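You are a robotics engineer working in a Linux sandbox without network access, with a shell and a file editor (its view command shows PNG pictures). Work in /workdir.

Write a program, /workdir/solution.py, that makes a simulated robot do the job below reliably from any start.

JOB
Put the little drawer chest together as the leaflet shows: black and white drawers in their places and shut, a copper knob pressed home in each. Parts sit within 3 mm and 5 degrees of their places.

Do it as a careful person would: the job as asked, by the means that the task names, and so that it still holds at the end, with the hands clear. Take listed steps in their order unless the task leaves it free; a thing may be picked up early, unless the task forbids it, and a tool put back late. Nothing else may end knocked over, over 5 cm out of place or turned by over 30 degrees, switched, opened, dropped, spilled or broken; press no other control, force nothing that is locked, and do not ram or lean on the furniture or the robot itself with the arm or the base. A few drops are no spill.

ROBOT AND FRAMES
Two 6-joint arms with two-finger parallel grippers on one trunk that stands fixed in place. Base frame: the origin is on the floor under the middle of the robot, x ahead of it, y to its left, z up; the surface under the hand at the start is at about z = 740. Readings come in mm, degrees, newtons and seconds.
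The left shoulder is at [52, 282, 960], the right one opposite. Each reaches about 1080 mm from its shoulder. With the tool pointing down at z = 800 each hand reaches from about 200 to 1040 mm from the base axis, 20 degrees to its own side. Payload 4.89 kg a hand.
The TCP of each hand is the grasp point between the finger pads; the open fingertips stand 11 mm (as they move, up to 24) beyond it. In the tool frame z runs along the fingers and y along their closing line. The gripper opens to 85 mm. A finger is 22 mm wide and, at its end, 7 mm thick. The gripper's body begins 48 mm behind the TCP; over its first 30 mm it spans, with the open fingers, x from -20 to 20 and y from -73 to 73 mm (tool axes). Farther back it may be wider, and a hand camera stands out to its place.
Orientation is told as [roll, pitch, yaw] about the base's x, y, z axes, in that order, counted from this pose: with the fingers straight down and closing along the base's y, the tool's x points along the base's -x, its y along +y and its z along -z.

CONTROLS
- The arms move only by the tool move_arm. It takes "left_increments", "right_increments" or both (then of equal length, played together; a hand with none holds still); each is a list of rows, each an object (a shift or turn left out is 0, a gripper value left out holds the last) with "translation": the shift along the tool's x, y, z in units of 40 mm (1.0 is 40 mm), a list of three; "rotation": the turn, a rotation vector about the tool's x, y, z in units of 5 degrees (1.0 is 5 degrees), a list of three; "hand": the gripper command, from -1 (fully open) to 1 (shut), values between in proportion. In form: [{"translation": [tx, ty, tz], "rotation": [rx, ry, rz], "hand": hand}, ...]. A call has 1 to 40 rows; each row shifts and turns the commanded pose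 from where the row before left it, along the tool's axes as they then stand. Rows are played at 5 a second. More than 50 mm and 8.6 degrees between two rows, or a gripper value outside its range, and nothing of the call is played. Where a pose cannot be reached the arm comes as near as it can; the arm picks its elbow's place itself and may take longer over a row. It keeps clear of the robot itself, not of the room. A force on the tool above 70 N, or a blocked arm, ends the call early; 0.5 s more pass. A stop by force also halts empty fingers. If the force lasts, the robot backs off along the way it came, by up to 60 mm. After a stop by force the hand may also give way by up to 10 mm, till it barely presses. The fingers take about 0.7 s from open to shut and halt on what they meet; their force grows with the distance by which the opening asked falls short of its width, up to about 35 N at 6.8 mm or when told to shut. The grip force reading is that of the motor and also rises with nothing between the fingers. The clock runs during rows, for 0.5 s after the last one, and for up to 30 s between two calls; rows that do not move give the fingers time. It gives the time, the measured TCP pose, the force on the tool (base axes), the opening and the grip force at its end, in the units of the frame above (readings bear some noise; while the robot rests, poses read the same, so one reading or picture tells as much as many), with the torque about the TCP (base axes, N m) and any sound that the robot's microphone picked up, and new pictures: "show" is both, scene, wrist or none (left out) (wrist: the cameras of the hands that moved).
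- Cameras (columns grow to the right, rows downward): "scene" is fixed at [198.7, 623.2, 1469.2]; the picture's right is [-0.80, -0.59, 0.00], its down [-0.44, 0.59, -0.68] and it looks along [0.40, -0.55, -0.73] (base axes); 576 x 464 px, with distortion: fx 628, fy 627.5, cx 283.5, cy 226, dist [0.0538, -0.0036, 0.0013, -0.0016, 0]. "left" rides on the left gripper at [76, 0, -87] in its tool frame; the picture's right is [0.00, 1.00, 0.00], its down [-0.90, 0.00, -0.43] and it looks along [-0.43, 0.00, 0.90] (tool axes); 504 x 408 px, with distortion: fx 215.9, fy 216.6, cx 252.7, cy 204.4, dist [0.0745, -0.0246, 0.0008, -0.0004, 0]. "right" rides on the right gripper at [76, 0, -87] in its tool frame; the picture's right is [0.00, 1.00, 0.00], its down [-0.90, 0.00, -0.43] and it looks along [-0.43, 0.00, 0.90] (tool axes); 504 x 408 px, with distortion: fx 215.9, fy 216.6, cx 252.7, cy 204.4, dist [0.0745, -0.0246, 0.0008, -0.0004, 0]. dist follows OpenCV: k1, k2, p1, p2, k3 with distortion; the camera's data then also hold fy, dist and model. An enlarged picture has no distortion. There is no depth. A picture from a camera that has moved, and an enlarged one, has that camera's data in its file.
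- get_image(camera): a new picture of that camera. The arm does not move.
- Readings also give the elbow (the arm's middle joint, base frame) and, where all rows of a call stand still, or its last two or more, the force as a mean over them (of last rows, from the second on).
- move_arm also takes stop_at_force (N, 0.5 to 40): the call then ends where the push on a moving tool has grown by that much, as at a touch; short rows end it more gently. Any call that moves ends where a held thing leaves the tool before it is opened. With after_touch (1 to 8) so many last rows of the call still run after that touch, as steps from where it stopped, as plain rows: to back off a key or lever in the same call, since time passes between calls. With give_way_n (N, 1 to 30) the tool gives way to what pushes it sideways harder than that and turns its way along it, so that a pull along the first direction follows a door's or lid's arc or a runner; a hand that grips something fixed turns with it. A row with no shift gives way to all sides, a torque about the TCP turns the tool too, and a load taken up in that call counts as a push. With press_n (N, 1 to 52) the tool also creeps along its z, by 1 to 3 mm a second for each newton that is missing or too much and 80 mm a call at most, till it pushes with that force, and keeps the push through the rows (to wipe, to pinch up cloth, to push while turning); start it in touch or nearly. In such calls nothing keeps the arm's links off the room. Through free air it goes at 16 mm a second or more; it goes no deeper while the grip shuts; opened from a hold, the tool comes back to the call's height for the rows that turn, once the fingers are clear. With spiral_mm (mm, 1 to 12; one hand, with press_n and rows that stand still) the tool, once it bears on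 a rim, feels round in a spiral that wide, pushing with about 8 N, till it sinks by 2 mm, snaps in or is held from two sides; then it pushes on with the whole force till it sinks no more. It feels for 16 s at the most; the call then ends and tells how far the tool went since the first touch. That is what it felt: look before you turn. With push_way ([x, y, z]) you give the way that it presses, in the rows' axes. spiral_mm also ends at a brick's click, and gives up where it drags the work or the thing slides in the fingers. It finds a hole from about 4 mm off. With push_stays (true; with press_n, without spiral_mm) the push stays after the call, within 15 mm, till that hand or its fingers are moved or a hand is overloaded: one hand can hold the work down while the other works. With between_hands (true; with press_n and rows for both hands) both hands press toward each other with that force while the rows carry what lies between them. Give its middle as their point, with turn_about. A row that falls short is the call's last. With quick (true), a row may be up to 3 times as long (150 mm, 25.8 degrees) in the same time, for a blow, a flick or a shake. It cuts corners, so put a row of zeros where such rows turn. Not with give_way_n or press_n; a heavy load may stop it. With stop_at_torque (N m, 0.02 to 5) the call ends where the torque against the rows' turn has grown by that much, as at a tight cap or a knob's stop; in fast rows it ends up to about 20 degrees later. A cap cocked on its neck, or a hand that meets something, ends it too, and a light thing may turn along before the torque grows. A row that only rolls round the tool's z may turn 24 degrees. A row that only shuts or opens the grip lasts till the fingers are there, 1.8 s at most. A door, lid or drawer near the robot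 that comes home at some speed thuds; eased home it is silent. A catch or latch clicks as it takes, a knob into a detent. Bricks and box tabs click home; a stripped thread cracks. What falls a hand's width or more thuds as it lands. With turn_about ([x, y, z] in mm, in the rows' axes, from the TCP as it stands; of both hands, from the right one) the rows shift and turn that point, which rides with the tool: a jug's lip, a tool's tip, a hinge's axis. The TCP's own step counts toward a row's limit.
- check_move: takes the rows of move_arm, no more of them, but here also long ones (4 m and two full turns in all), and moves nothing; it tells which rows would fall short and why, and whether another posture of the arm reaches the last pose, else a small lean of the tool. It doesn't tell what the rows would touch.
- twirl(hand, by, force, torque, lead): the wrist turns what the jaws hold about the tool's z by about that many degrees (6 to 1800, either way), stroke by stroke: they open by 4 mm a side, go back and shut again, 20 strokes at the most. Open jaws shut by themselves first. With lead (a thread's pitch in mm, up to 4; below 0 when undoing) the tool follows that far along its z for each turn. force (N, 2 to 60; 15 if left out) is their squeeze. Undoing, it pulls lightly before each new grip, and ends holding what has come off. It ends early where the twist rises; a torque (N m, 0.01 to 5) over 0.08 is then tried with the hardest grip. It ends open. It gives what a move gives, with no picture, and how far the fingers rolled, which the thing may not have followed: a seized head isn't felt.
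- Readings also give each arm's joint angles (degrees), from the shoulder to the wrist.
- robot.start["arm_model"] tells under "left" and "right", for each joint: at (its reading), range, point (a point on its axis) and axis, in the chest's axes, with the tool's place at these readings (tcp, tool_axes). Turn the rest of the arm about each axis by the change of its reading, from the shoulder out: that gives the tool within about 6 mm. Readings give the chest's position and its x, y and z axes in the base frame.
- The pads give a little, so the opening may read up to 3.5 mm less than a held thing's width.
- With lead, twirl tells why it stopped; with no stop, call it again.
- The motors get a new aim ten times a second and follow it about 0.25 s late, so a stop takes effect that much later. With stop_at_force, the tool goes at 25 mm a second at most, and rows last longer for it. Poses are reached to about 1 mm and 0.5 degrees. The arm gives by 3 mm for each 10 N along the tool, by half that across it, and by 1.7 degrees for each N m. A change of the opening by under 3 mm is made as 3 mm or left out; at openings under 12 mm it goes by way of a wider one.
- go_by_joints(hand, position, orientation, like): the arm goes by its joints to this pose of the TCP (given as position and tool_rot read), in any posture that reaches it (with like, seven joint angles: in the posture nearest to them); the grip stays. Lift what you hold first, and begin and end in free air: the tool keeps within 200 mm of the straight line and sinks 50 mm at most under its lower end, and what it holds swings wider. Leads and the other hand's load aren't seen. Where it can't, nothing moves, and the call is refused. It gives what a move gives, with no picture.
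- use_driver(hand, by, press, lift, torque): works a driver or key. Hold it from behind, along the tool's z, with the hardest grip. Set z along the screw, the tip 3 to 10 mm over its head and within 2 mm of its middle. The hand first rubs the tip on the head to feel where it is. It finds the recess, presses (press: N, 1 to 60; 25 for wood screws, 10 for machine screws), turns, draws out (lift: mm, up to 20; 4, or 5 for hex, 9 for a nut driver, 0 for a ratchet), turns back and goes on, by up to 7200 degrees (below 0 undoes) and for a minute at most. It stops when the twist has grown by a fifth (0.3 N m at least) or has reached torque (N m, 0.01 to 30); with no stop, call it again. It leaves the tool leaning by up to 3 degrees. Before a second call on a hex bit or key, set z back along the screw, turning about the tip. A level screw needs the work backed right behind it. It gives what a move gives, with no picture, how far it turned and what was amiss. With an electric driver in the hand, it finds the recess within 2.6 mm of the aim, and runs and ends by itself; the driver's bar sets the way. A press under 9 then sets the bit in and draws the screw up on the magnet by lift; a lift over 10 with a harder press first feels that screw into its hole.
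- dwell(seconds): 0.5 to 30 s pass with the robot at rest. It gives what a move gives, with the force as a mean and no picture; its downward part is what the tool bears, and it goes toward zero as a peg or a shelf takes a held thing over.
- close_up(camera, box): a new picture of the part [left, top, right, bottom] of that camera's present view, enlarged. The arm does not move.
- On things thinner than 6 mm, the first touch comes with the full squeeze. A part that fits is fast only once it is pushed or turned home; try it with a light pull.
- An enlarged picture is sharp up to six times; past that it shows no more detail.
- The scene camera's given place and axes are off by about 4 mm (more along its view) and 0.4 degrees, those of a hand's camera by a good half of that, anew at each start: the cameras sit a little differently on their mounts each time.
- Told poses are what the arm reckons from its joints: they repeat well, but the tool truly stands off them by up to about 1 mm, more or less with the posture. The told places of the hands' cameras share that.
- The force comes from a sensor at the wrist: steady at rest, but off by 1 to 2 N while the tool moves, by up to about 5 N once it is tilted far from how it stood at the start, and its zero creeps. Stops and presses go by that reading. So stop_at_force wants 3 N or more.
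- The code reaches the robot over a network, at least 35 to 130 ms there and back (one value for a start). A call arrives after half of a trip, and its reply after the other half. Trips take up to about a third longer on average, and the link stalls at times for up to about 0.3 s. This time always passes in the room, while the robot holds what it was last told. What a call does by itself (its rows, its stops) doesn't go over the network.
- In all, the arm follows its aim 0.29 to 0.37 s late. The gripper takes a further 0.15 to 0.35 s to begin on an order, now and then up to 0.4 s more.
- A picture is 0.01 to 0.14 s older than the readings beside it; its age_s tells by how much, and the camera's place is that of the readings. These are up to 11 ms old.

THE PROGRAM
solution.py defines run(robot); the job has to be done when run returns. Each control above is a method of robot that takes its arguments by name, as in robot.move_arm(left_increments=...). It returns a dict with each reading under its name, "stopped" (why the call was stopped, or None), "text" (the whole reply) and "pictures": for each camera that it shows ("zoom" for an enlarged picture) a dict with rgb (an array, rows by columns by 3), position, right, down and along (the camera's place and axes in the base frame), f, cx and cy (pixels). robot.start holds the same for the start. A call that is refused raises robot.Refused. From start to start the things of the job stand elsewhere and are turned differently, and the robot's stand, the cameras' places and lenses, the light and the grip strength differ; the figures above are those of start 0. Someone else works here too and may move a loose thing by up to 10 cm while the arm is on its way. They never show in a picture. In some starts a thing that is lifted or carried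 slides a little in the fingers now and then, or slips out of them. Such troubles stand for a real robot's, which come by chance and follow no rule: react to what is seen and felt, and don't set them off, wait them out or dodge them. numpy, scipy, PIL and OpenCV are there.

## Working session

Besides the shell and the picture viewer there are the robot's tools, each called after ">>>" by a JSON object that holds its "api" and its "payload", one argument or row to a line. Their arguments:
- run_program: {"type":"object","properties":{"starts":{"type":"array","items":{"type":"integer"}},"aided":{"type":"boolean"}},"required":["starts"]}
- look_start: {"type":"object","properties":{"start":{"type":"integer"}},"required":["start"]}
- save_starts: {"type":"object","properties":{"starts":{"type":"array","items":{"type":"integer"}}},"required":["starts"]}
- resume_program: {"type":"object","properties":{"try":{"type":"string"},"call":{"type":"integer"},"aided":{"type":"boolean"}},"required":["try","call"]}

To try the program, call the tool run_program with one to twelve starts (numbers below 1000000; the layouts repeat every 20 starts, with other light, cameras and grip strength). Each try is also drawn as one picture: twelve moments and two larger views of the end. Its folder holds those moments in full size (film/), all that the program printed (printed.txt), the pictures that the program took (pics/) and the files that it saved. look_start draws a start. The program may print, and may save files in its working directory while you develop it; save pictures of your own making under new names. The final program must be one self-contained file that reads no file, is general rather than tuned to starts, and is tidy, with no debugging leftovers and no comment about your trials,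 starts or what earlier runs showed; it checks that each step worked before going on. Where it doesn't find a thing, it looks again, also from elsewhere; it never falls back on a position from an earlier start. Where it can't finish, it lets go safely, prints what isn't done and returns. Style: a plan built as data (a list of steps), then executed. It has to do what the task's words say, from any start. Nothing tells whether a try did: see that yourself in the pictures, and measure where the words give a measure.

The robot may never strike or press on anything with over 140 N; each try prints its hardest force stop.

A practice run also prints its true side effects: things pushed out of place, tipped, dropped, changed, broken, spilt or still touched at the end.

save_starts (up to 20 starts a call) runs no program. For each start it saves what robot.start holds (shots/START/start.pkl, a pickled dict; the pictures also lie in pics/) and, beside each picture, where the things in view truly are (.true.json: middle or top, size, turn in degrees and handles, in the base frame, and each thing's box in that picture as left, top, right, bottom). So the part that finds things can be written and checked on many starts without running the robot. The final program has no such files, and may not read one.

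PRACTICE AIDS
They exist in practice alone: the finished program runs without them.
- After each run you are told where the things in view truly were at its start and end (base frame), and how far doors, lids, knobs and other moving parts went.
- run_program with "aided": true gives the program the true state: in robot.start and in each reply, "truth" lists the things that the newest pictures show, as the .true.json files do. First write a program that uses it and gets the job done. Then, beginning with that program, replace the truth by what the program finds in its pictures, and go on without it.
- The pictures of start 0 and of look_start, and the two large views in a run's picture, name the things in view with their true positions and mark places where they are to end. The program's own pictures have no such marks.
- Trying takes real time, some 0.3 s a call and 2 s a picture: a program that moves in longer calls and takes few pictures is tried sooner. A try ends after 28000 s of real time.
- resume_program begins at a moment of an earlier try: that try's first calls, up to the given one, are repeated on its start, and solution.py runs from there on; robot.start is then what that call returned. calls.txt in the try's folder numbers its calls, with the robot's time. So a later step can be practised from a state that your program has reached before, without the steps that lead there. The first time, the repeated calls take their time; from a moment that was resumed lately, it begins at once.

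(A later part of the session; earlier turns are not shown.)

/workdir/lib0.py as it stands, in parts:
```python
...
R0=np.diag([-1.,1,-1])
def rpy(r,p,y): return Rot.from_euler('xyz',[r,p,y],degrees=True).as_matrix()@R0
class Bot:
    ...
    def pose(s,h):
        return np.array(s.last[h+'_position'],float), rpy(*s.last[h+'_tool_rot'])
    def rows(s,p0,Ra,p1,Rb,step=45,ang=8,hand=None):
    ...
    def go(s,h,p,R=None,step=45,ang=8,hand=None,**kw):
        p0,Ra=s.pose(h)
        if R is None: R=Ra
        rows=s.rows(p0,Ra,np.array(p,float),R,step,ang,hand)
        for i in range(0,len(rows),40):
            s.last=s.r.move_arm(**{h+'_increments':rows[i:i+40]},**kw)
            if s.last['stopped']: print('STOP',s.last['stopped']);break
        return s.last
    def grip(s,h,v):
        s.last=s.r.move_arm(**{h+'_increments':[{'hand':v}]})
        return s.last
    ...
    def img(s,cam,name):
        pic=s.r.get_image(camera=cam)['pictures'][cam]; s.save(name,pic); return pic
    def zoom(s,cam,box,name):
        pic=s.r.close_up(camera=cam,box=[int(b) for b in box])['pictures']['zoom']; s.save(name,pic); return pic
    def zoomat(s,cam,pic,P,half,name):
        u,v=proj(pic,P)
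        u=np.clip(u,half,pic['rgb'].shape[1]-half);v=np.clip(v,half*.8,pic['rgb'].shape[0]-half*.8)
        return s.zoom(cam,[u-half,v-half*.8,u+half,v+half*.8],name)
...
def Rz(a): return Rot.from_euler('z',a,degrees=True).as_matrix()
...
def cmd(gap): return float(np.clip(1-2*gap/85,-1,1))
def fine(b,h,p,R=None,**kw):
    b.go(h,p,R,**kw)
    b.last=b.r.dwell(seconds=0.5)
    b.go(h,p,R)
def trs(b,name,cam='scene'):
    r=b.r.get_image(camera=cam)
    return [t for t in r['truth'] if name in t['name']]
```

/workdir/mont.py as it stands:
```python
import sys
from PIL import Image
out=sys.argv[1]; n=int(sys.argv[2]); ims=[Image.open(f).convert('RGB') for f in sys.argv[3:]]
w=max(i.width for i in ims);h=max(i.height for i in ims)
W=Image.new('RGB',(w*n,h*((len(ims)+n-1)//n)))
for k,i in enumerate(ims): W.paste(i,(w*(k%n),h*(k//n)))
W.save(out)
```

View /workdir/v/m.png

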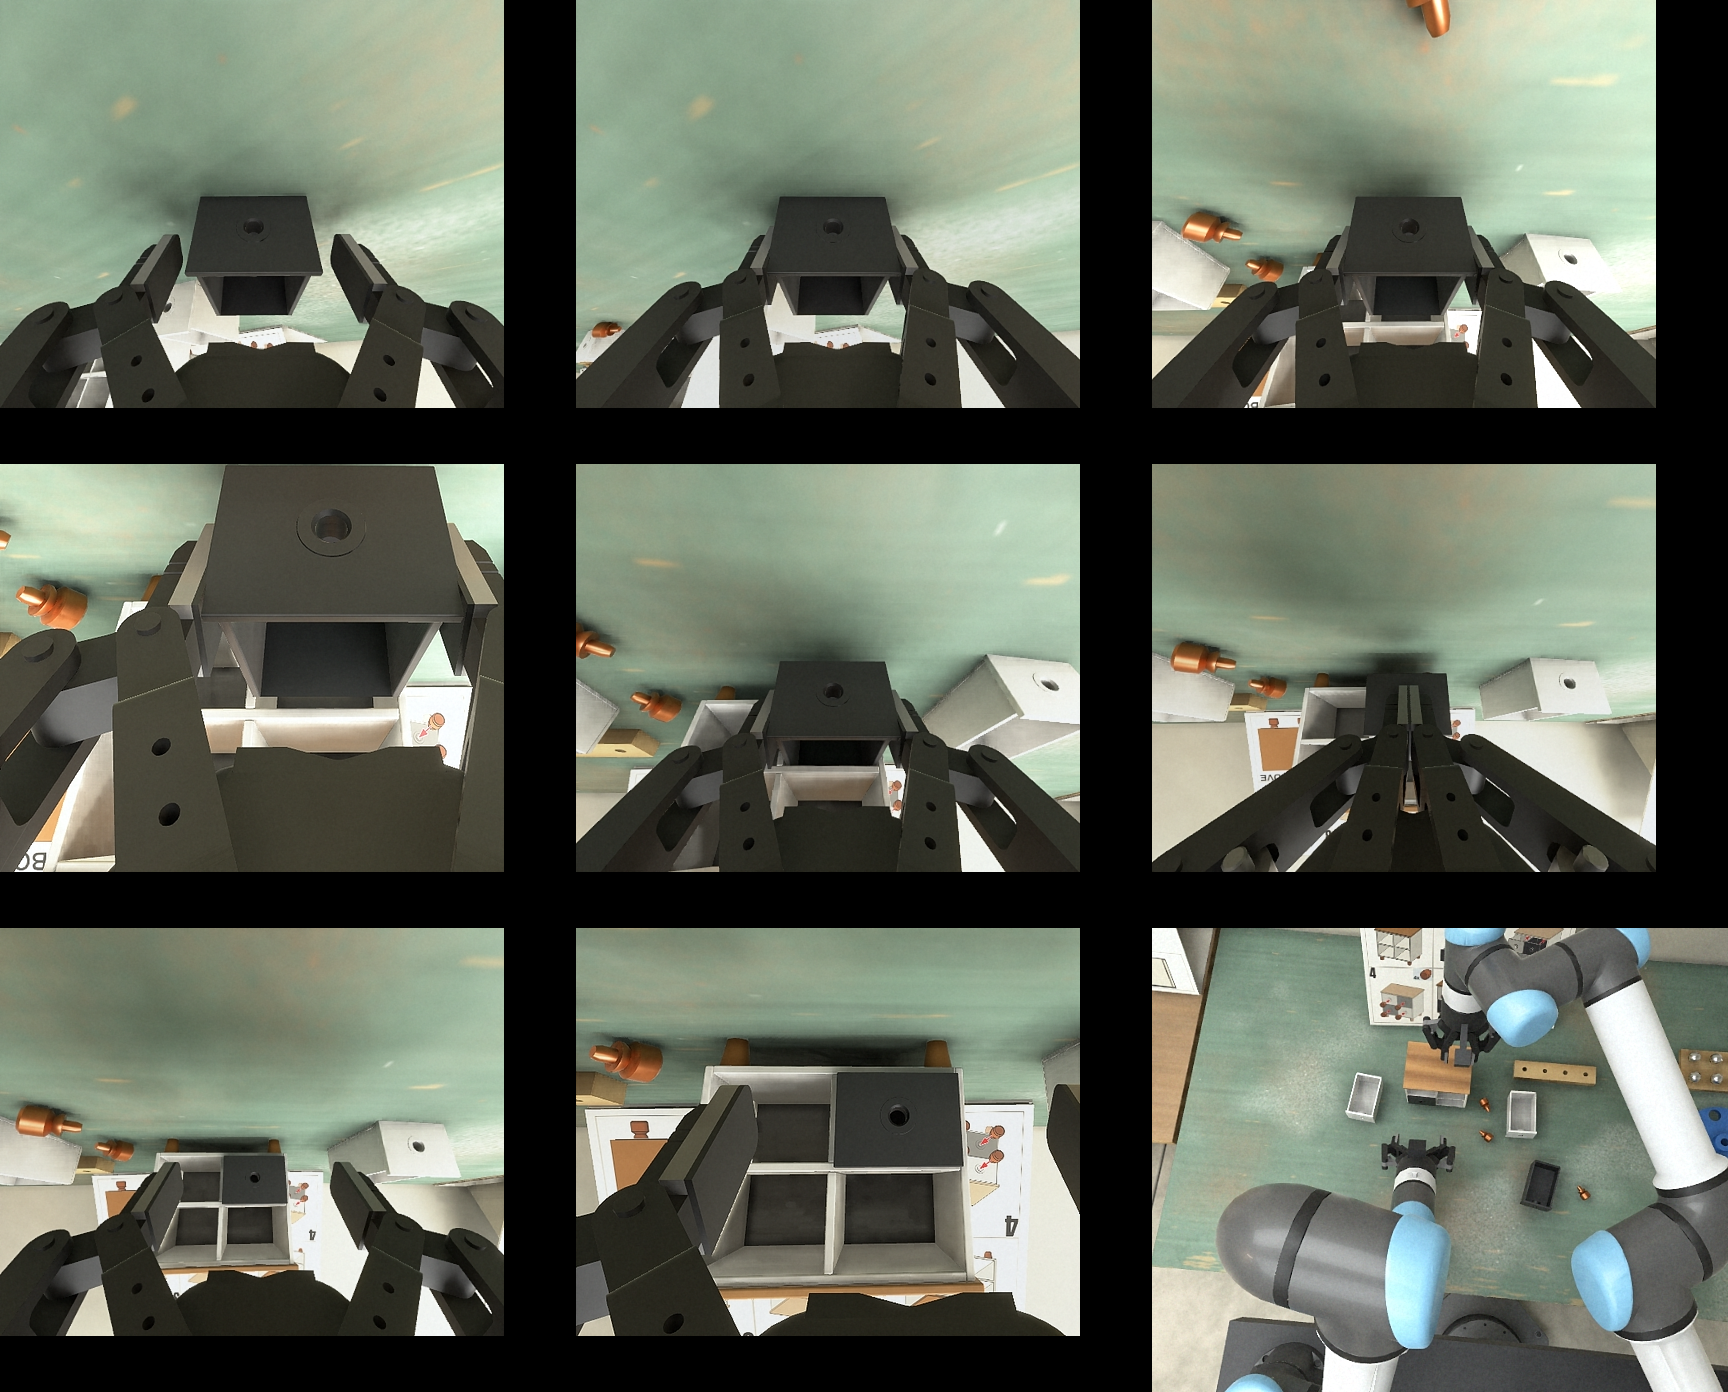

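```bash
cd /workdir; cat >> lib0.py <<'E'
def tipz(gap): return 10.3+np.sqrt(57.15**2-(gap/2-4.9)**2)-43.1
def show(b,h,tag=''):
    r=b.last; print(tag,r['t'],r[h+'_position'],r[h+'_tool_rot'],'F',r[h+'_ft_force'],'T',r[h+'_wrist_torque'],'gap',r[h+'_finger_gap'],r[h+'_finger_force'], [l[:260] for l in r['text'].split('\n') if not l.startswith(('left_','right_','chest','t:','left joints','right joints'))])
def sh(ts): return [(t['name'][:5],t['centre'],t['yaw'],t['tilt']) for t in ts]
def frame(t): return np.array([*t['centre'][:2],740.]),Rz(t['yaw']+90)
PARK={'left':[450,450,1050],'right':[450,-450,1050]}
def park(b,h):
    p,R=b.pose(h); b.go(h,[p[0],p[1],max(p[2],950)]); b.go(h,PARK[h],rpy(0,0,0),hand=-1)
def hold(b,g,C,RC,f=30):
    b.go(g,C+[0,0,210],RC@R0,hand=-1)
    b.go(g,C+[0,0,131]); 
    b.last=b.r.move_arm(**{g+'_increments':[{}]*8},press_n=f,push_stays=True); show(b,g,'hold')
E
cat lib0.py > solution.py; cat >> solution.py <<'E'
def run(robot):
    b=Bot(robot)
    T=robot.start['truth']
    ch=[t for t in T if t['name']=='chest frame'][0]
    C,RC=frame(ch)
    park(b,'right')
    h='left'
    b.go(h,C+[0,0,210],RC@R0); b.go(h,C+[0,0,131])
    b.last=robot.move_arm(left_increments=[{}]*4,press_n=12)
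    p,R=b.pose(h); b.go(h,[540,60,p[2]],R0,step=8,ang=5,press_n=12); show(b,h)
    b.go(h,[540,60,950]); 
    for k,(pp,rr) in enumerate([([400,60,900],(0,-40,0)),([430,60,830],(0,-55,0)),([430,160,860],(0,-50,-35)),([430,-40,860],(0,-50,35)),([540,60,960],(0,0,0)),([540,60,960],(0,0,90)),([540,60,960],(0,0,-90))]):
        if k==4: b.go(h,[430,-40,960])
        b.go(h,pp,rpy(*rr)); b.last=robot.dwell(seconds=.5); p=b.img(h,f'c{k}'); b.zoomat(h,p,[520,60,805 if k<4 else 856],115,f'cz{k}')
    T=trs(b,'',h); print(sh(T))
    park(b,h)
    T=trs(b,''); print(sh(T))
    C,RC=frame([t for t in T if t['name']=='chest frame'][0])
    todo=[('left','black',31,0),('left','white',-31,0),('right','white',31,1),('right','black',-31,1)]
    for n,(h,col,y,row) in enumerate(todo):
        g='right' if h=='left' else 'left'
        if n in (0,2):
            park(b,h); hold(b,g,C,RC)
        d=[t for t in robot.start['truth'] if t['name'].startswith(col) and (t['centre'][1]>80)==(h=='left')][0]
        D,RD=frame(d)
        Rg=rpy(0,-25,0); tcp=np.array([-13,0,14.])-Rg[:,2]*tipz(55)
        b.go(h,D+RD@tcp+[0,0,80],RD@Rg,hand=-1); show(b,h,'over')
        p=b.img(h,f'd{n}'); b.zoomat(h,p,D+[0,0,22],90,f'dz{n}')
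        fine(b,h,D+RD@tcp,RD@Rg); b.grip(h,1); show(b,h,'grip')
        b.go(h,D+RD@tcp+[0,0,65])
        p=b.img(h,f'e{n}'); b.zoom(h,[150,170,356,337],f'ez{n}')
        pre=np.array([-45-47-10,y,20+45.5*row])
        b.go(h,C+RC@(pre*[1,1,0]+tcp+[-20,0,66]),RC@Rg)
        fine(b,h,C+RC@(pre+tcp),RC@Rg); show(b,h,'pre')
        b.go(h,C+RC@(pre+tcp+[55,0,0]),step=4,stop_at_force=6); show(b,h,'in')
        b.grip(h,cmd(68))
        p,R=b.pose(h); b.go(h,p+RC@[-70,0,15]); b.grip(h,1)
        Rp=RC@rpy(0,-45,0)
        def push(x): return C+RC@[x,y,50+45.5*row]-Rp@[-11,0,tipz(0)]
        b.go(h,push(-110),Rp); b.go(h,push(-35),step=5,stop_at_force=10); show(b,h,'push')
        b.go(h,push(-110)); b.go(h,push(-110)+[0,0,60],hand=-1)
    print(sh(trs(b,'',h)))
    b.img('scene','s0')
E
```

```text
(no output)
```

>>> {"api": "run_program", "payload": {
  "starts": [12],
  "aided": true
}}

```text
start 12: the program ran to its end; ended at 181 s after 140 calls; force stops 3, the hardest at 80 N; side effects: none; picture: runs/006_start12/film.png
truly, at the start (base frame, mm): chest frame middle [604.0, 79.0, 798.0], turned -29.0 degrees; black mini drawer middle [668.0, 358.0, 762.0], turned -68.0 degrees; white mini drawer middle [602.0, 208.0, 762.0], turned -89.0 degrees; white mini drawer middle [588.0, -70.0, 762.0], turned -77.0 degrees; black mini drawer middle [419.0, -96.0, 762.0], turned -60.0 degrees; copper knob middle [611.0, -172.0, 750.0], turned -117.0 degrees; copper knob middle [718.0, 98.0, 750.0], turned -101.0 degrees; copper knob middle [728.0, -277.0, 750.0], turned -59.0 degrees; copper knob middle [520.0, -190.0, 750.0], turned -141.0 degrees; knob block middle [690.0, -150.0, 748.0], turned -90.0 degrees; steel ball middle [702.0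, -451.0, 762.0], turned 90.0 degrees; drawer chest leaflet middle [864.0, 11.0, 873.0], turned -89.0 degrees
truly, at the end (base frame, mm): chest frame middle [661.0, 34.0, 798.0], turned -114.0 degrees; black mini drawer middle [355.0, 154.0, 762.0], turned -62.0 degrees; white mini drawer middle [536.0, 58.0, 769.0], turned 95.0 degrees; white mini drawer middle [457.0, 75.0, 762.0], turned -75.0 degrees; black mini drawer middle [435.0, -33.0, 769.0], turned 175.0 degrees; copper knob middle [611.0, -172.0, 750.0], turned -117.0 degrees; copper knob middle [718.0, 98.0, 750.0], turned -101.0 degrees; copper knob middle [728.0, -277.0, 750.0], turned -59.0 degrees; copper knob middle [520.0, -190.0, 750.0], turned -141.0 degrees; knob block middle [695.0, -150.0, 748.0], turned -94.0 degrees; drawer chest leaflet middle [864.0, 11.0, 873.0], turned -89.0 degrees
36.7] [0.0, -25.2, 0.8] F [0.8, 0.3, -1.5] T [0.01, 0.07, -0.05] gap 2.9 30.0 ['stops so far: 3, the hardest at 80 N']
in 141.0 [436.6, 86.2, 836.5] [0.0, -25.2, 0.8] F [0.6, 0.5, -1.1] T [-0.06, 0.06, -0.05] gap 2.9 29.7 ['right hand out of reach, approached as far as the arm can: row 6 (row 6: the arm would meet the other arm; short by 4.0 mm and 0.0 degrees)', 'stops so far: 3, the hardest at 80 N']
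STOP stopped in row 16 (right hand): the force on the tool changed by as much as was asked (hand on the other arm); the commanded pose now lies on the row's line, as far along as the tool got
push 151.1 [475.2, 87.7, 844.1] [-0.1, -45.5, 0.8] F [0.1, 0.8, -2.0] T [-0.06, -0.13, -0.13] gap 0.0 27.3 ['stops so far: 3, the hardest at 80 N', "stopped in row 16 (right hand): the force on the tool changed by as much as was asked (hand on the other arm); the commanded pose now lies on the row's line, as far along as the tool got"]
over 155.1 [400.7, -106.5, 851.5] [0.5, -25.2, 29.8] F [1.3, 0.0, -1.2] T [0.04, 0.11, 0.02] gap 85.2 0.1 ['stops so far: 3, the hardest at 80 N']
grip 160.6 [400.5, -106.3, 772.1] [-0.1, -24.8, 29.9] F [1.6, 0.0, -0.8] T [0.02, 0.17, 0.03] gap 56.4 34.8 ['stops so far: 3, the hardest at 80 N']
pre 166.6 [419.3, 23.3, 836.9] [0.0, -24.8, 0.8] F [0.2, 0.7, -1.0] T [-0.08, 0.03, -0.08] gap 56.4 35.4 ['stops so far: 3, the hardest at 80 N']
STOP stopped in row 10 (right hand): the force on the tool changed by as much as was asked; the commanded pose now lies on the row's line, as far along as the tool got
in 169.2 [450.8, 25.1, 837.7] [0.1, -25.1, 1.2] F [0.4, 0.8, -1.5] T [-0.09, 0.06, -0.08] gap 56.4 34.6 ['stops so far: 3, the hardest at 80 N', "stopped in row 10 (right hand): the force on the tool changed by as much as was asked; the commanded pose now lies on the row's line, as far along as the tool got"]
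push 178.6 [481.7, 24.8, 844.5] [-0.1, -44.7, 1.1] F [0.8, 0.9, -1.8] T [-0.06, -0.07, -0.14] gap 0.0 28.9 ['stops so far: 3, the hardest at 80 N']
[('chest', [661.0, 34.0, 798.0], -114.0, 0), ('black', [355.0, 154.0, 762.0], -62.0, 90), ('white', [536.0, 58.0, 769.0], 95.0, 89), ('white', [457.0, 75.0, 762.0], -75.0, 90), ('black', [435.0, -33.0, 769.0], 175.0, 89), ('coppe', [611.0, -172.0, 750.0], -117.0, 90), ('coppe', [718.0, 98.0, 750.0], -101.0, 90), ('coppe', [728.0, -277.0, 750.0], -59.0, 90), ('coppe', [520.0, -190.0, 750.0], -141.0, 90), ('knob ', [695.0, -150.0, 748.0], -94.0, 0), ('drawe', [864.0, 11.0, 873.0], -89.0, 0)]
```

```bash
cd /workdir; D=$(ls -d runs/* | tail -1); cut -c1-300 $D/printed.txt | head -24; tail -2 $D/calls.txt; cp $D/film.png v/m.png
```

```text
 11.8 [541.5, 59.3, 865.8] [-0.4, -0.4, 0.4] F [4.2, -0.3, 10.1] T [-0.1, 0.25, 0.07] gap 86.1 1.1 []
[('chest', [542.0, 57.0, 798.0], -89.0, 0), ('black', [668.0, 358.0, 762.0], -68.0, 90), ('white', [602.0, 208.0, 762.0], -89.0, 90), ('white', [588.0, -70.0, 762.0], -77.0, 90), ('black', [419.0, -96.0, 762.0], -60.0, 90), ('coppe', [611.0, -172.0, 750.0], -117.0, 90), ('coppe', [718.0, 98.0, 750.0
[('chest', [542.0, 57.0, 798.0], -89.0, 0), ('black', [668.0, 358.0, 762.0], -68.0, 90), ('white', [602.0, 208.0, 762.0], -89.0, 90), ('white', [588.0, -70.0, 762.0], -77.0, 90), ('black', [419.0, -96.0, 762.0], -60.0, 90), ('coppe', [611.0, -172.0, 750.0], -117.0, 90), ('coppe', [718.0, 98.0, 750.0
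hold 53.7 [542.8, 57.1, 866.6] [0.0, -0.1, 1.0] F [-5.2, -4.3, 28.3] T [-0.2, 0.25, -0.01] gap 85.5 1.4 []
over 56.7 [648.6, 350.8, 850.7] [0.0, -24.9, 21.9] F [-0.8, 0.7, 0.5] T [-0.09, -0.06, -0.08] gap 85.2 0.0 []
grip 62.2 [648.2, 349.4, 774.0] [0.1, -25.0, 22.4] F [-0.3, -0.1, 5.6] T [-0.09, 0.19, -0.04] gap 2.9 30.2 []
pre 69.5 [418.6, 85.1, 792.1] [0.0, -25.0, 1.4] F [-0.6, 0.5, -0.7] T [-0.05, -0.03, -0.08] gap 2.9 29.6 []
STOP stopped in row 3 (left hand): the force on the tool changed by as much as was asked; the commanded pose now lies on the row's line, as far along as the tool got
in 70.8 [420.8, 85.6, 791.5] [0.0, -25.0, 1.3] F [-0.6, 0.6, -0.1] T [-0.08, -0.02, -0.09] gap 2.9 30.2 ["stopped in row 3 (left hand): the force on the tool changed by as much as was asked; the commanded pose now lies on the row's line, as far along as the tool got"]
push 81.3 [481.4, 86.3, 798.9] [0.2, -44.9, 0.9] F [-1.0, 0.3, 0.3] T [0.0, -0.03, -0.09] gap 0.0 25.1 []
STOP stopped in row 5 (right hand): the force on the tool passed its limit at 70 N (the readings are from after the stop); the commanded pose is now the measured one
over 85.8 [523.9, 168.3, 851.1] [0.5, -31.8, -0.4] F [0.5, -0.1, -0.7] T [0.03, 0.01, -0.03] gap 85.2 0.1 ['stops so far: 1, the hardest at 70 N', 'stopped in row 5 (right hand): the force on the tool passed its limit at 70 N (the readings are from after the stop); the commanded pose is now the meas
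grip 92.4 [580.1, 207.4, 772.3] [-0.2, -24.8, 1.2] F [-0.8, 0.2, 0.2] T [-0.02, -0.06, -0.06] gap 56.8 34.2 ['stops so far: 1, the hardest at 70 N']
STOP stopped in row 4 (right hand): the force on the tool passed its limit at 78 N (the readings are from after the stop); the commanded pose is now the measured one
pre 99.4 [416.3, 25.6, 772.1] [-0.5, -25.3, 1.3] F [-0.3, -0.6, 2.3] T [-0.08, -0.14, -0.11] gap 60.1 33.4 ['stops so far: 2, the hardest at 78 N']
in 103.3 [474.2, 24.6, 791.7] [-0.1, -25.3, 1.1] F [-3.3, -0.9, -1.5] T [0.11, -0.11, -0.08] gap 60.1 33.4 ['stops so far: 2, the hardest at 78 N']
push 112.5 [482.5, 24.8, 800.2] [0.0, -44.9, 1.0] F [-2.6, 0.6, 2.6] T [-0.03, -0.08, -0.11] gap 0.0 27.9 ['stops so far: 2, the hardest at 78 N']
hold 125.0 [542.2, 56.9, 823.1] [-0.2, 0.3, 1.2] F [-0.3, -0.5, 0.3] T [0.07, -0.05, 0.0] gap 85.2 0.1 ['stops so far: 2, the hardest at 78 N']
over 127.7 [568.6, -78.2, 851.3] [0.6, -25.1, 12.6] F [0.5, -7.6, 3.0] T [0.58, 0.13, 0.16] gap 84.8 0.1 ['stops so far: 2, the hardest at 78 N']
grip 132.8 [568.8, -74.5, 768.9] [-4.0, -24.9, 13.5] F [0.4, 2.5, 21.1] T [-0.43, 0.11, -0.2] gap 12.0 33.3 ['stops so far: 2, the hardest at 78 N']
STOP stopped in row 6 (left hand): the force on the tool passed its limit at 80 N (the readings are from after the stop) (hand on the other arm); the commanded pose is now the measured one
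pre 139.0 [418.9, 85.5, 836.7] [0.0, -25.2, 0.8] F [0.8, 0.3, -1.5] T [0.01, 0.07, -0.05] gap 2.9 30.0 ['stops so far: 3, the hardest at 80 N']
in 141.0 [436.6, 86.2, 836.5] [0.0, -25.2, 0.8] F [0.6, 0.5, -1.1] T [-0.06, 0.06, -0.05] gap 2.9 29.7 ['right hand out of reach, approached as far as the arm can: row 6 (row 6: the arm would meet the other arm; short by 4.0 mm and 0.0 degrees)', 'stops so far: 3, the hardest at 80 N']
STOP stopped in row 16 (right hand): the force on the tool changed by as much as was asked (hand on the other arm); the commanded pose now lies on the row's line, as far along as the tool got
139 180.9 s get_image
140 181.1 s get_image
```

View /workdir/v/m.png

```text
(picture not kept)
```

```bash
cd /workdir; cd runs/006_start12; ls *.png | tr '\n' ' '; python ../../mont.py ../../v/m.png 3 d0.png e0.png d1.png e1.png d2.png ez3.png; grep -n "STOP" printed.txt | cut -c1-220
```

```text
c0.png c1.png c2.png c3.png c4.png c5.png c6.png cz0.png cz1.png cz2.png cz3.png cz4.png cz5.png cz6.png d0.png d1.png d2.png d3.png dz0.png dz1.png dz2.png dz3.png e0.png e1.png e2.png e3.png ez0.png ez1.png ez2.png ez3.png film.png s0.png 8:STOP stopped in row 3 (left hand): the force on the tool changed by as much as was asked; the commanded pose now lies on the row's line, as far along as the tool got
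11:STOP stopped in row 5 (right hand): the force on the tool passed its limit at 70 N (the readings are from after the stop); the commanded pose is now the measured one
14:STOP stopped in row 4 (right hand): the force on the tool passed its limit at 78 N (the readings are from after the stop); the commanded pose is now the measured one
21:STOP stopped in row 6 (left hand): the force on the tool passed its limit at 80 N (the readings are from after the stop) (hand on the other arm); the commanded pose is now the measured one
24:STOP stopped in row 16 (right hand): the force on the tool changed by as much as was asked (hand on the other arm); the commanded pose now lies on the row's line, as far along as the tool got
29:STOP stopped in row 10 (right hand): the force on the tool changed by as much as was asked; the commanded pose now lies on the row's line, as far along as the tool got
```

View /workdir/v/m.png

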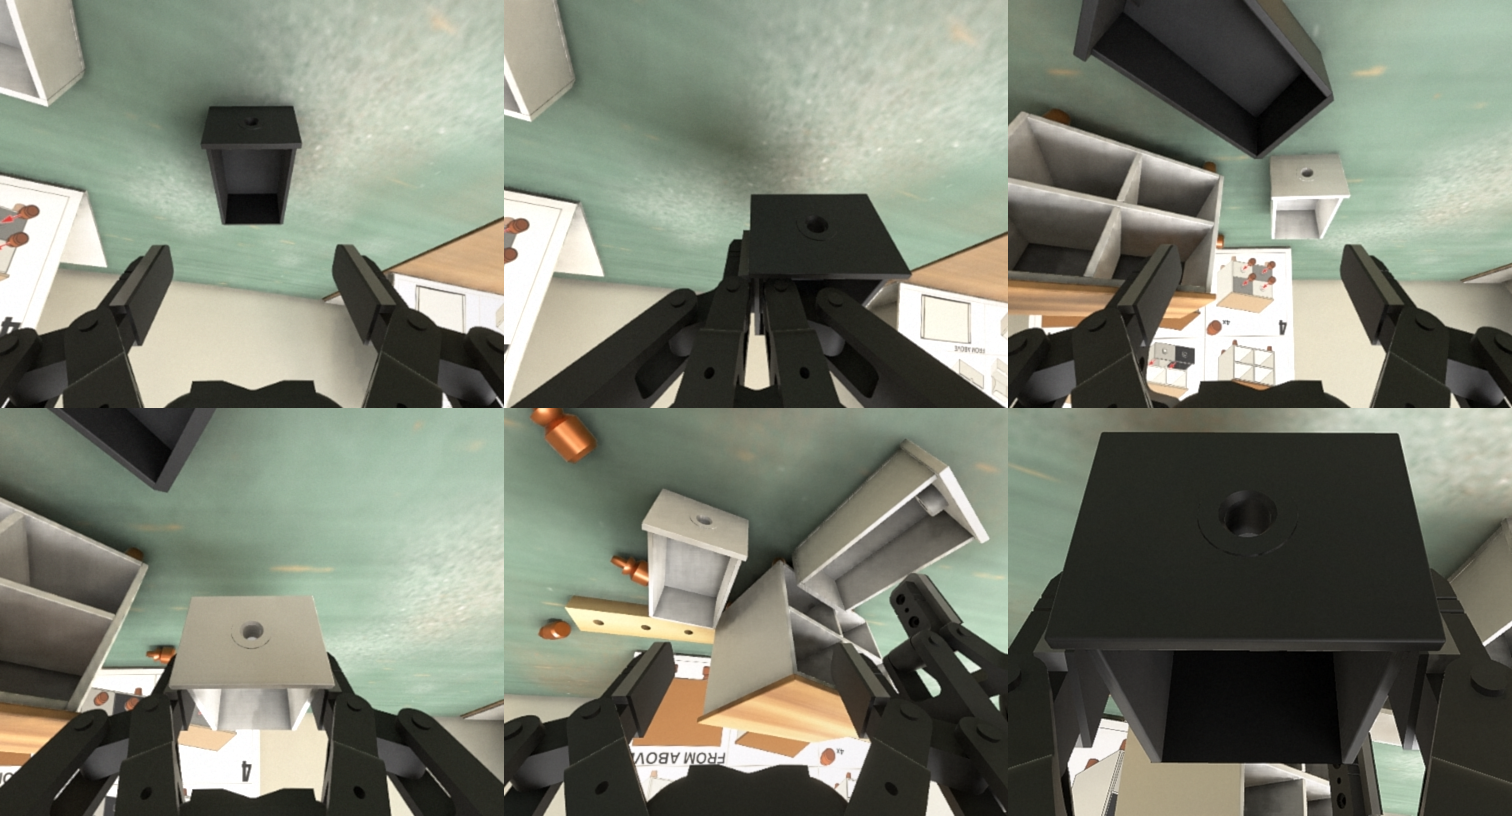

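```bash
cd /workdir; tail -3 runs/005_start17/calls.txt; cat lib0.py > solution.py; cat >> solution.py <<'E'
def run(robot):
    b=Bot(robot)
    h='left';g='right'
    C=np.array([686,206,740.]);RC=np.eye(3)
    p,R=b.pose(h); b.go(h,[480,237,900]); b.go(h,[400,230,860],rpy(0,-30,25),hand=cmd(40))
    T=trs(b,'copper',h); print(sh(T))
    k=min(T,key=lambda t:np.hypot(t['centre'][0]-440,t['centre'][1]-230))
    K=np.array([*k['centre'][:2],740.]);RK=Rz(k['yaw'])
    Rg=rpy(0,-30,0)
    # knob centre frame: head -15.5..-1, collar face +7, tip +15.5
    corner=np.array([4.,0,1.5+11]); tcp=corner-Rg@[-11,0,tipz(20)]
    b.go(h,K+RK@tcp+[0,0,40],RK@Rg); p=b.img(h,'a0'); b.zoomat(h,p,K+[0,0,10],50,'a1')
    fine(b,h,K+RK@tcp,RK@Rg,step=10); show(b,h,'at'); b.grip(h,1); show(b,h,'grip')
    b.go(h,K+RK@tcp+[0,0,50]); p=b.img(h,'a2'); b.zoom(h,[202,180,302,261],'a3')
    print(sh(trs(b,'copper',h)))
    b.go(g,C+[0,0,210],RC@R0,hand=-1); show(b,g)
    b.go(g,C+[0,0,131]); 
    b.last=b.r.move_arm(**{g+'_increments':[{}]*8},press_n=45,push_stays=True); show(b,g,'hold')
    T=trs(b,''); print(sh(T))
    d=[t for t in T if t['name'].startswith('black') and t['centre'][1]>200][0]
    D,RD=frame(d)
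    hole=D+RD@[-47,0,40]
    at=lambda x: hole+RD@([x-15.5,0,-10]+tcp)
    b.go(h,at(-30)+[0,0,20],RD@Rg); fine(b,h,at(-20),RD@Rg); show(b,h,'pre')
    p=b.img(h,'a4'); b.zoom(h,[182,160,322,273],'a5')
    for x in (-5,-2,0,2,4,6,8,10,12,14,16,18,20,22):
        b.last=robot.move_arm(left_increments=b.rows(at(xl if x>-5 else -20),RD@Rg,at(x),RD@Rg,step=2)+[{}]*2); xl=x
        show(b,h,f'x {x}'); print('      holder',b.last['right_position'],b.last['right_ft_force'])
        if np.linalg.norm(b.last['left_ft_force'])>50: break
    b.img(h,'a6')
    b.last=robot.move_arm(left_increments=b.rows(at(xl),RD@Rg,at(8),RD@Rg,step=2)+[{}]*2); show(b,h,'relax')
    b.grip(h,cmd(40)); b.go(h,at(-50)); b.grip(h,-1)
    p=b.img(h,'a7'); b.zoomat(h,p,hole,60,'a8')
    print(sh(trs(b,'',h)))
E
```

```text
57 75.4 s get_image
58 75.5 s close_up
59 75.7 s get_image
```

>>> {"api": "resume_program", "payload": {
  "try": "005_start17",
  "call": 58,
  "aided": true
}}

```text
start 17: the program ran to its end; ended at 126 s after 46 calls; force stops 0; side effects: dc case is still touched; picture: runs/007_start17/film.png
truly, at the start (base frame, mm): chest frame middle [674.0, 208.0, 798.0], turned -87.0 degrees; black mini drawer middle [562.0, 486.0, 762.0], turned -123.0 degrees; white mini drawer middle [639.0, 361.0, 762.0], turned -96.0 degrees; white mini drawer middle [632.0, 20.0, 762.0], turned -88.0 degrees; black mini drawer middle [480.0, -29.0, 762.0], turned -101.0 degrees; copper knob middle [582.0, 93.0, 750.0], turned 58.0 degrees; copper knob middle [440.0, 230.0, 750.0], turned 25.0 degrees; copper knob middle [476.0, -121.0, 750.0], turned 40.0 degrees; copper knob middle [649.0, 97.0, 750.0], turned -147.0 degrees
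truly, at the end (base frame, mm): chest frame middle [692.0, 206.0, 798.0], turned -92.0 degrees; black mini drawer middle [684.0, 236.0, 782.0], turned -92.0 degrees; white mini drawer middle [639.0, 361.0, 762.0], turned -96.0 degrees; white mini drawer middle [632.0, 20.0, 762.0], turned -88.0 degrees; black mini drawer middle [480.0, -29.0, 762.0], turned -101.0 degrees; copper knob middle [582.0, 93.0, 750.0], turned 58.0 degrees; copper knob middle [626.0, 237.0, 780.0], turned 167.0 degrees; copper knob middle [476.0, -121.0, 750.0], turned 40.0 degrees; copper knob middle [649.0, 97.0, 750.0], turned -147.0 degrees; drawer chest leaflet middle [931.0, 173.0, 873.0], turned -86.0 degrees; knob block middle [740.0, -50.0, 748.0], turned -90.0 degrees
0.1, -0.1, 0.6] T [0.04, 0.08, -0.01] gap 20.0 37.3 []
      holder [686.3, 206.7, 867.5] [-5.0, -2.6, 45.4]
x 2 105.0 [602.3, 237.1, 797.7] [0.6, -30.1, -0.4] F [-2.9, 0.2, 0.9] T [0.01, 0.12, 0.0] gap 20.0 36.7 []
      holder [686.3, 206.7, 867.5] [-4.9, -2.4, 45.3]
x 4 106.3 [603.1, 237.1, 797.7] [0.6, -30.1, -0.5] F [-5.1, 0.5, 1.2] T [-0.01, 0.14, -0.03] gap 20.0 37.0 []
      holder [686.3, 206.7, 867.5] [-4.6, -2.5, 45.2]
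x 6 107.7 [604.1, 237.2, 798.0] [0.6, -29.9, -0.5] F [-8.6, 0.2, 1.6] T [0.04, 0.16, 0.0] gap 20.0 36.2 []
      holder [686.3, 206.6, 867.5] [-4.3, -2.5, 44.8]
x 8 109.0 [605.9, 237.3, 797.8] [0.6, -29.8, -0.5] F [-11.1, 0.7, 1.9] T [0.04, 0.19, 0.01] gap 20.0 36.5 []
      holder [686.9, 206.3, 867.3] [-2.5, -1.9, 44.5]
x 10 110.4 [607.1, 237.4, 797.9] [0.6, -29.7, -0.5] F [-13.5, 0.8, 2.2] T [0.01, 0.2, 0.0] gap 20.0 37.2 []
      holder [687.5, 206.6, 867.5] [-0.1, -0.9, 43.9]
x 12 111.7 [608.1, 237.4, 797.9] [0.7, -29.7, -0.4] F [-14.8, 2.4, 2.6] T [0.06, 0.23, 0.07] gap 20.0 37.0 []
      holder [687.9, 206.6, 867.5] [1.3, -0.5, 43.6]
x 14 113.0 [609.7, 237.4, 797.9] [0.4, -29.4, -0.1] F [-18.2, 2.5, 3.2] T [0.09, 0.24, 0.09] gap 20.0 36.9 []
      holder [688.8, 206.2, 867.3] [4.0, 0.0, 43.1]
x 16 114.3 [610.8, 237.4, 797.6] [0.4, -29.4, -0.1] F [-19.4, 2.2, 3.7] T [0.09, 0.3, 0.07] gap 20.0 36.8 []
      holder [690.0, 205.9, 867.4] [6.5, -0.3, 42.5]
x 18 115.7 [612.4, 237.3, 797.5] [0.4, -29.2, -0.1] F [-21.7, 2.3, 4.2] T [0.09, 0.35, 0.06] gap 20.0 37.1 []
      holder [690.8, 205.6, 867.4] [10.2, -1.0, 44.0]
x 20 117.0 [612.9, 237.3, 797.5] [0.4, -29.1, -0.1] F [-24.6, 2.9, 4.2] T [0.1, 0.43, 0.06] gap 20.0 36.4 []
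      holder [691.1, 205.4, 867.4] [10.8, -1.5, 43.7]
x 22 118.3 [614.6, 237.4, 797.5] [0.5, -29.0, -0.2] F [-26.5, 3.3, 4.4] T [0.08, 0.47, 0.05] gap 20.0 36.8 []
      holder [691.9, 204.8, 867.2] [12.6, -3.2, 43.7]
relax 121.0 [609.5, 237.2, 797.2] [0.3, -30.1, -0.1] F [0.7, 0.3, 0.1] T [-0.01, 0.17, -0.03] gap 20.0 36.9 []
[('chest', [692.0, 206.0, 798.0], -92.0, 0), ('black', [684.0, 236.0, 782.0], -92.0, 90), ('white', [639.0, 361.0, 762.0], -96.0, 90), ('white', [632.0, 20.0, 762.0], -88.0, 90), ('black', [480.0, -29.0, 762.0], -101.0, 90), ('coppe', [582.0, 93.0, 750.0], 58.0, 90), ('coppe', [626.0, 237.0, 780.0], 167.0, 94), ('coppe', [476.0, -121.0, 750.0], 40.0, 90), ('coppe', [649.0, 97.0, 750.0], -147.0, 90), ('drawe', [931.0, 173.0, 873.0], -86.0, 0), ('knob ', [740.0, -50.0, 748.0], -90.0, 0)]
```

```bash
cd /workdir; D=$(ls -d runs/* | tail -1); cut -c1-250 $D/printed.txt | head -32; cd $D; python ../../mont.py ../../v/m.png 3 a[1-8].png film/11*.png
```

```text
[('coppe', [582.0, 93.0, 750.0], 58.0, 90), ('coppe', [440.0, 230.0, 750.0], 25.0, 90), ('coppe', [476.0, -121.0, 750.0], 40.0, 90), ('coppe', [649.0, 97.0, 750.0], -147.0, 90)]
at 84.2 [424.0, 222.8, 767.8] [0.0, -30.2, 24.6] F [0.1, 0.2, 1.4] T [-0.06, 0.11, -0.01] gap 40.0 0.1 []
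grip 85.5 [424.0, 222.8, 767.7] [0.0, -30.2, 24.6] F [0.1, -0.1, 1.2] T [-0.01, 0.1, 0.0] gap 20.0 36.7 []
[('coppe', [582.0, 93.0, 750.0], 58.0, 90), ('coppe', [440.0, 230.0, 800.0], 117.0, 90), ('coppe', [476.0, -121.0, 750.0], 40.0, 90), ('coppe', [649.0, 97.0, 750.0], -147.0, 90)]
 88.7 [685.6, 205.6, 950.2] [0.0, -0.1, -0.1] F [-0.2, -0.4, 0.0] T [0.05, -0.01, -0.01] gap 85.3 0.1 []
hold 92.2 [686.3, 207.1, 867.5] [0.0, -0.5, -0.1] F [-5.1, -3.2, 45.2] T [-0.48, 0.37, -0.01] gap 85.5 1.6 []
[('chest', [686.0, 206.0, 798.0], -90.0, 0), ('black', [681.0, 237.0, 782.0], -90.0, 90), ('white', [639.0, 361.0, 762.0], -96.0, 90), ('white', [632.0, 20.0, 762.0], -88.0, 90), ('black', [480.0, -29.0, 762.0], -101.0, 90), ('coppe', [582.0, 93.0, 7
pre 97.8 [581.2, 237.6, 797.3] [0.6, -30.3, -0.4] F [0.2, 0.0, 0.7] T [0.02, 0.09, -0.01] gap 20.0 37.1 []
x -5 100.8 [595.5, 237.4, 797.8] [0.6, -30.2, -0.4] F [0.0, 0.0, 0.3] T [0.03, 0.04, -0.02] gap 20.0 36.4 []
      holder [686.3, 206.7, 867.5] [-4.8, -2.4, 45.4]
x -2 102.4 [599.1, 237.2, 797.6] [0.6, -30.3, -0.4] F [-0.1, -0.3, 0.3] T [0.05, 0.02, 0.0] gap 20.0 36.5 []
      holder [686.3, 206.7, 867.5] [-5.0, -2.3, 45.5]
x 0 103.7 [601.4, 237.1, 797.4] [0.6, -30.2, -0.4] F [0.1, -0.1, 0.6] T [0.04, 0.08, -0.01] gap 20.0 37.3 []
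      holder [686.3, 206.7, 867.5] [-5.0, -2.6, 45.4]
x 2 105.0 [602.3, 237.1, 797.7] [0.6, -30.1, -0.4] F [-2.9, 0.2, 0.9] T [0.01, 0.12, 0.0] gap 20.0 36.7 []
      holder [686.3, 206.7, 867.5] [-4.9, -2.4, 45.3]
x 4 106.3 [603.1, 237.1, 797.7] [0.6, -30.1, -0.5] F [-5.1, 0.5, 1.2] T [-0.01, 0.14, -0.03] gap 20.0 37.0 []
      holder [686.3, 206.7, 867.5] [-4.6, -2.5, 45.2]
x 6 107.7 [604.1, 237.2, 798.0] [0.6, -29.9, -0.5] F [-8.6, 0.2, 1.6] T [0.04, 0.16, 0.0] gap 20.0 36.2 []
      holder [686.3, 206.6, 867.5] [-4.3, -2.5, 44.8]
x 8 109.0 [605.9, 237.3, 797.8] [0.6, -29.8, -0.5] F [-11.1, 0.7, 1.9] T [0.04, 0.19, 0.01] gap 20.0 36.5 []
      holder [686.9, 206.3, 867.3] [-2.5, -1.9, 44.5]
x 10 110.4 [607.1, 237.4, 797.9] [0.6, -29.7, -0.5] F [-13.5, 0.8, 2.2] T [0.01, 0.2, 0.0] gap 20.0 37.2 []
      holder [687.5, 206.6, 867.5] [-0.1, -0.9, 43.9]
x 12 111.7 [608.1, 237.4, 797.9] [0.7, -29.7, -0.4] F [-14.8, 2.4, 2.6] T [0.06, 0.23, 0.07] gap 20.0 37.0 []
      holder [687.9, 206.6, 867.5] [1.3, -0.5, 43.6]
x 14 113.0 [609.7, 237.4, 797.9] [0.4, -29.4, -0.1] F [-18.2, 2.5, 3.2] T [0.09, 0.24, 0.09] gap 20.0 36.9 []
      holder [688.8, 206.2, 867.3] [4.0, 0.0, 43.1]
x 16 114.3 [610.8, 237.4, 797.6] [0.4, -29.4, -0.1] F [-19.4, 2.2, 3.7] T [0.09, 0.3, 0.07] gap 20.0 36.8 []
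      holder [690.0, 205.9, 867.4] [6.5, -0.3, 42.5]
x 18 115.7 [612.4, 237.3, 797.5] [0.4, -29.2, -0.1] F [-21.7, 2.3, 4.2] T [0.09, 0.35, 0.06] gap 20.0 37.1 []
      holder [690.8, 205.6, 867.4] [10.2, -1.0, 44.0]
```

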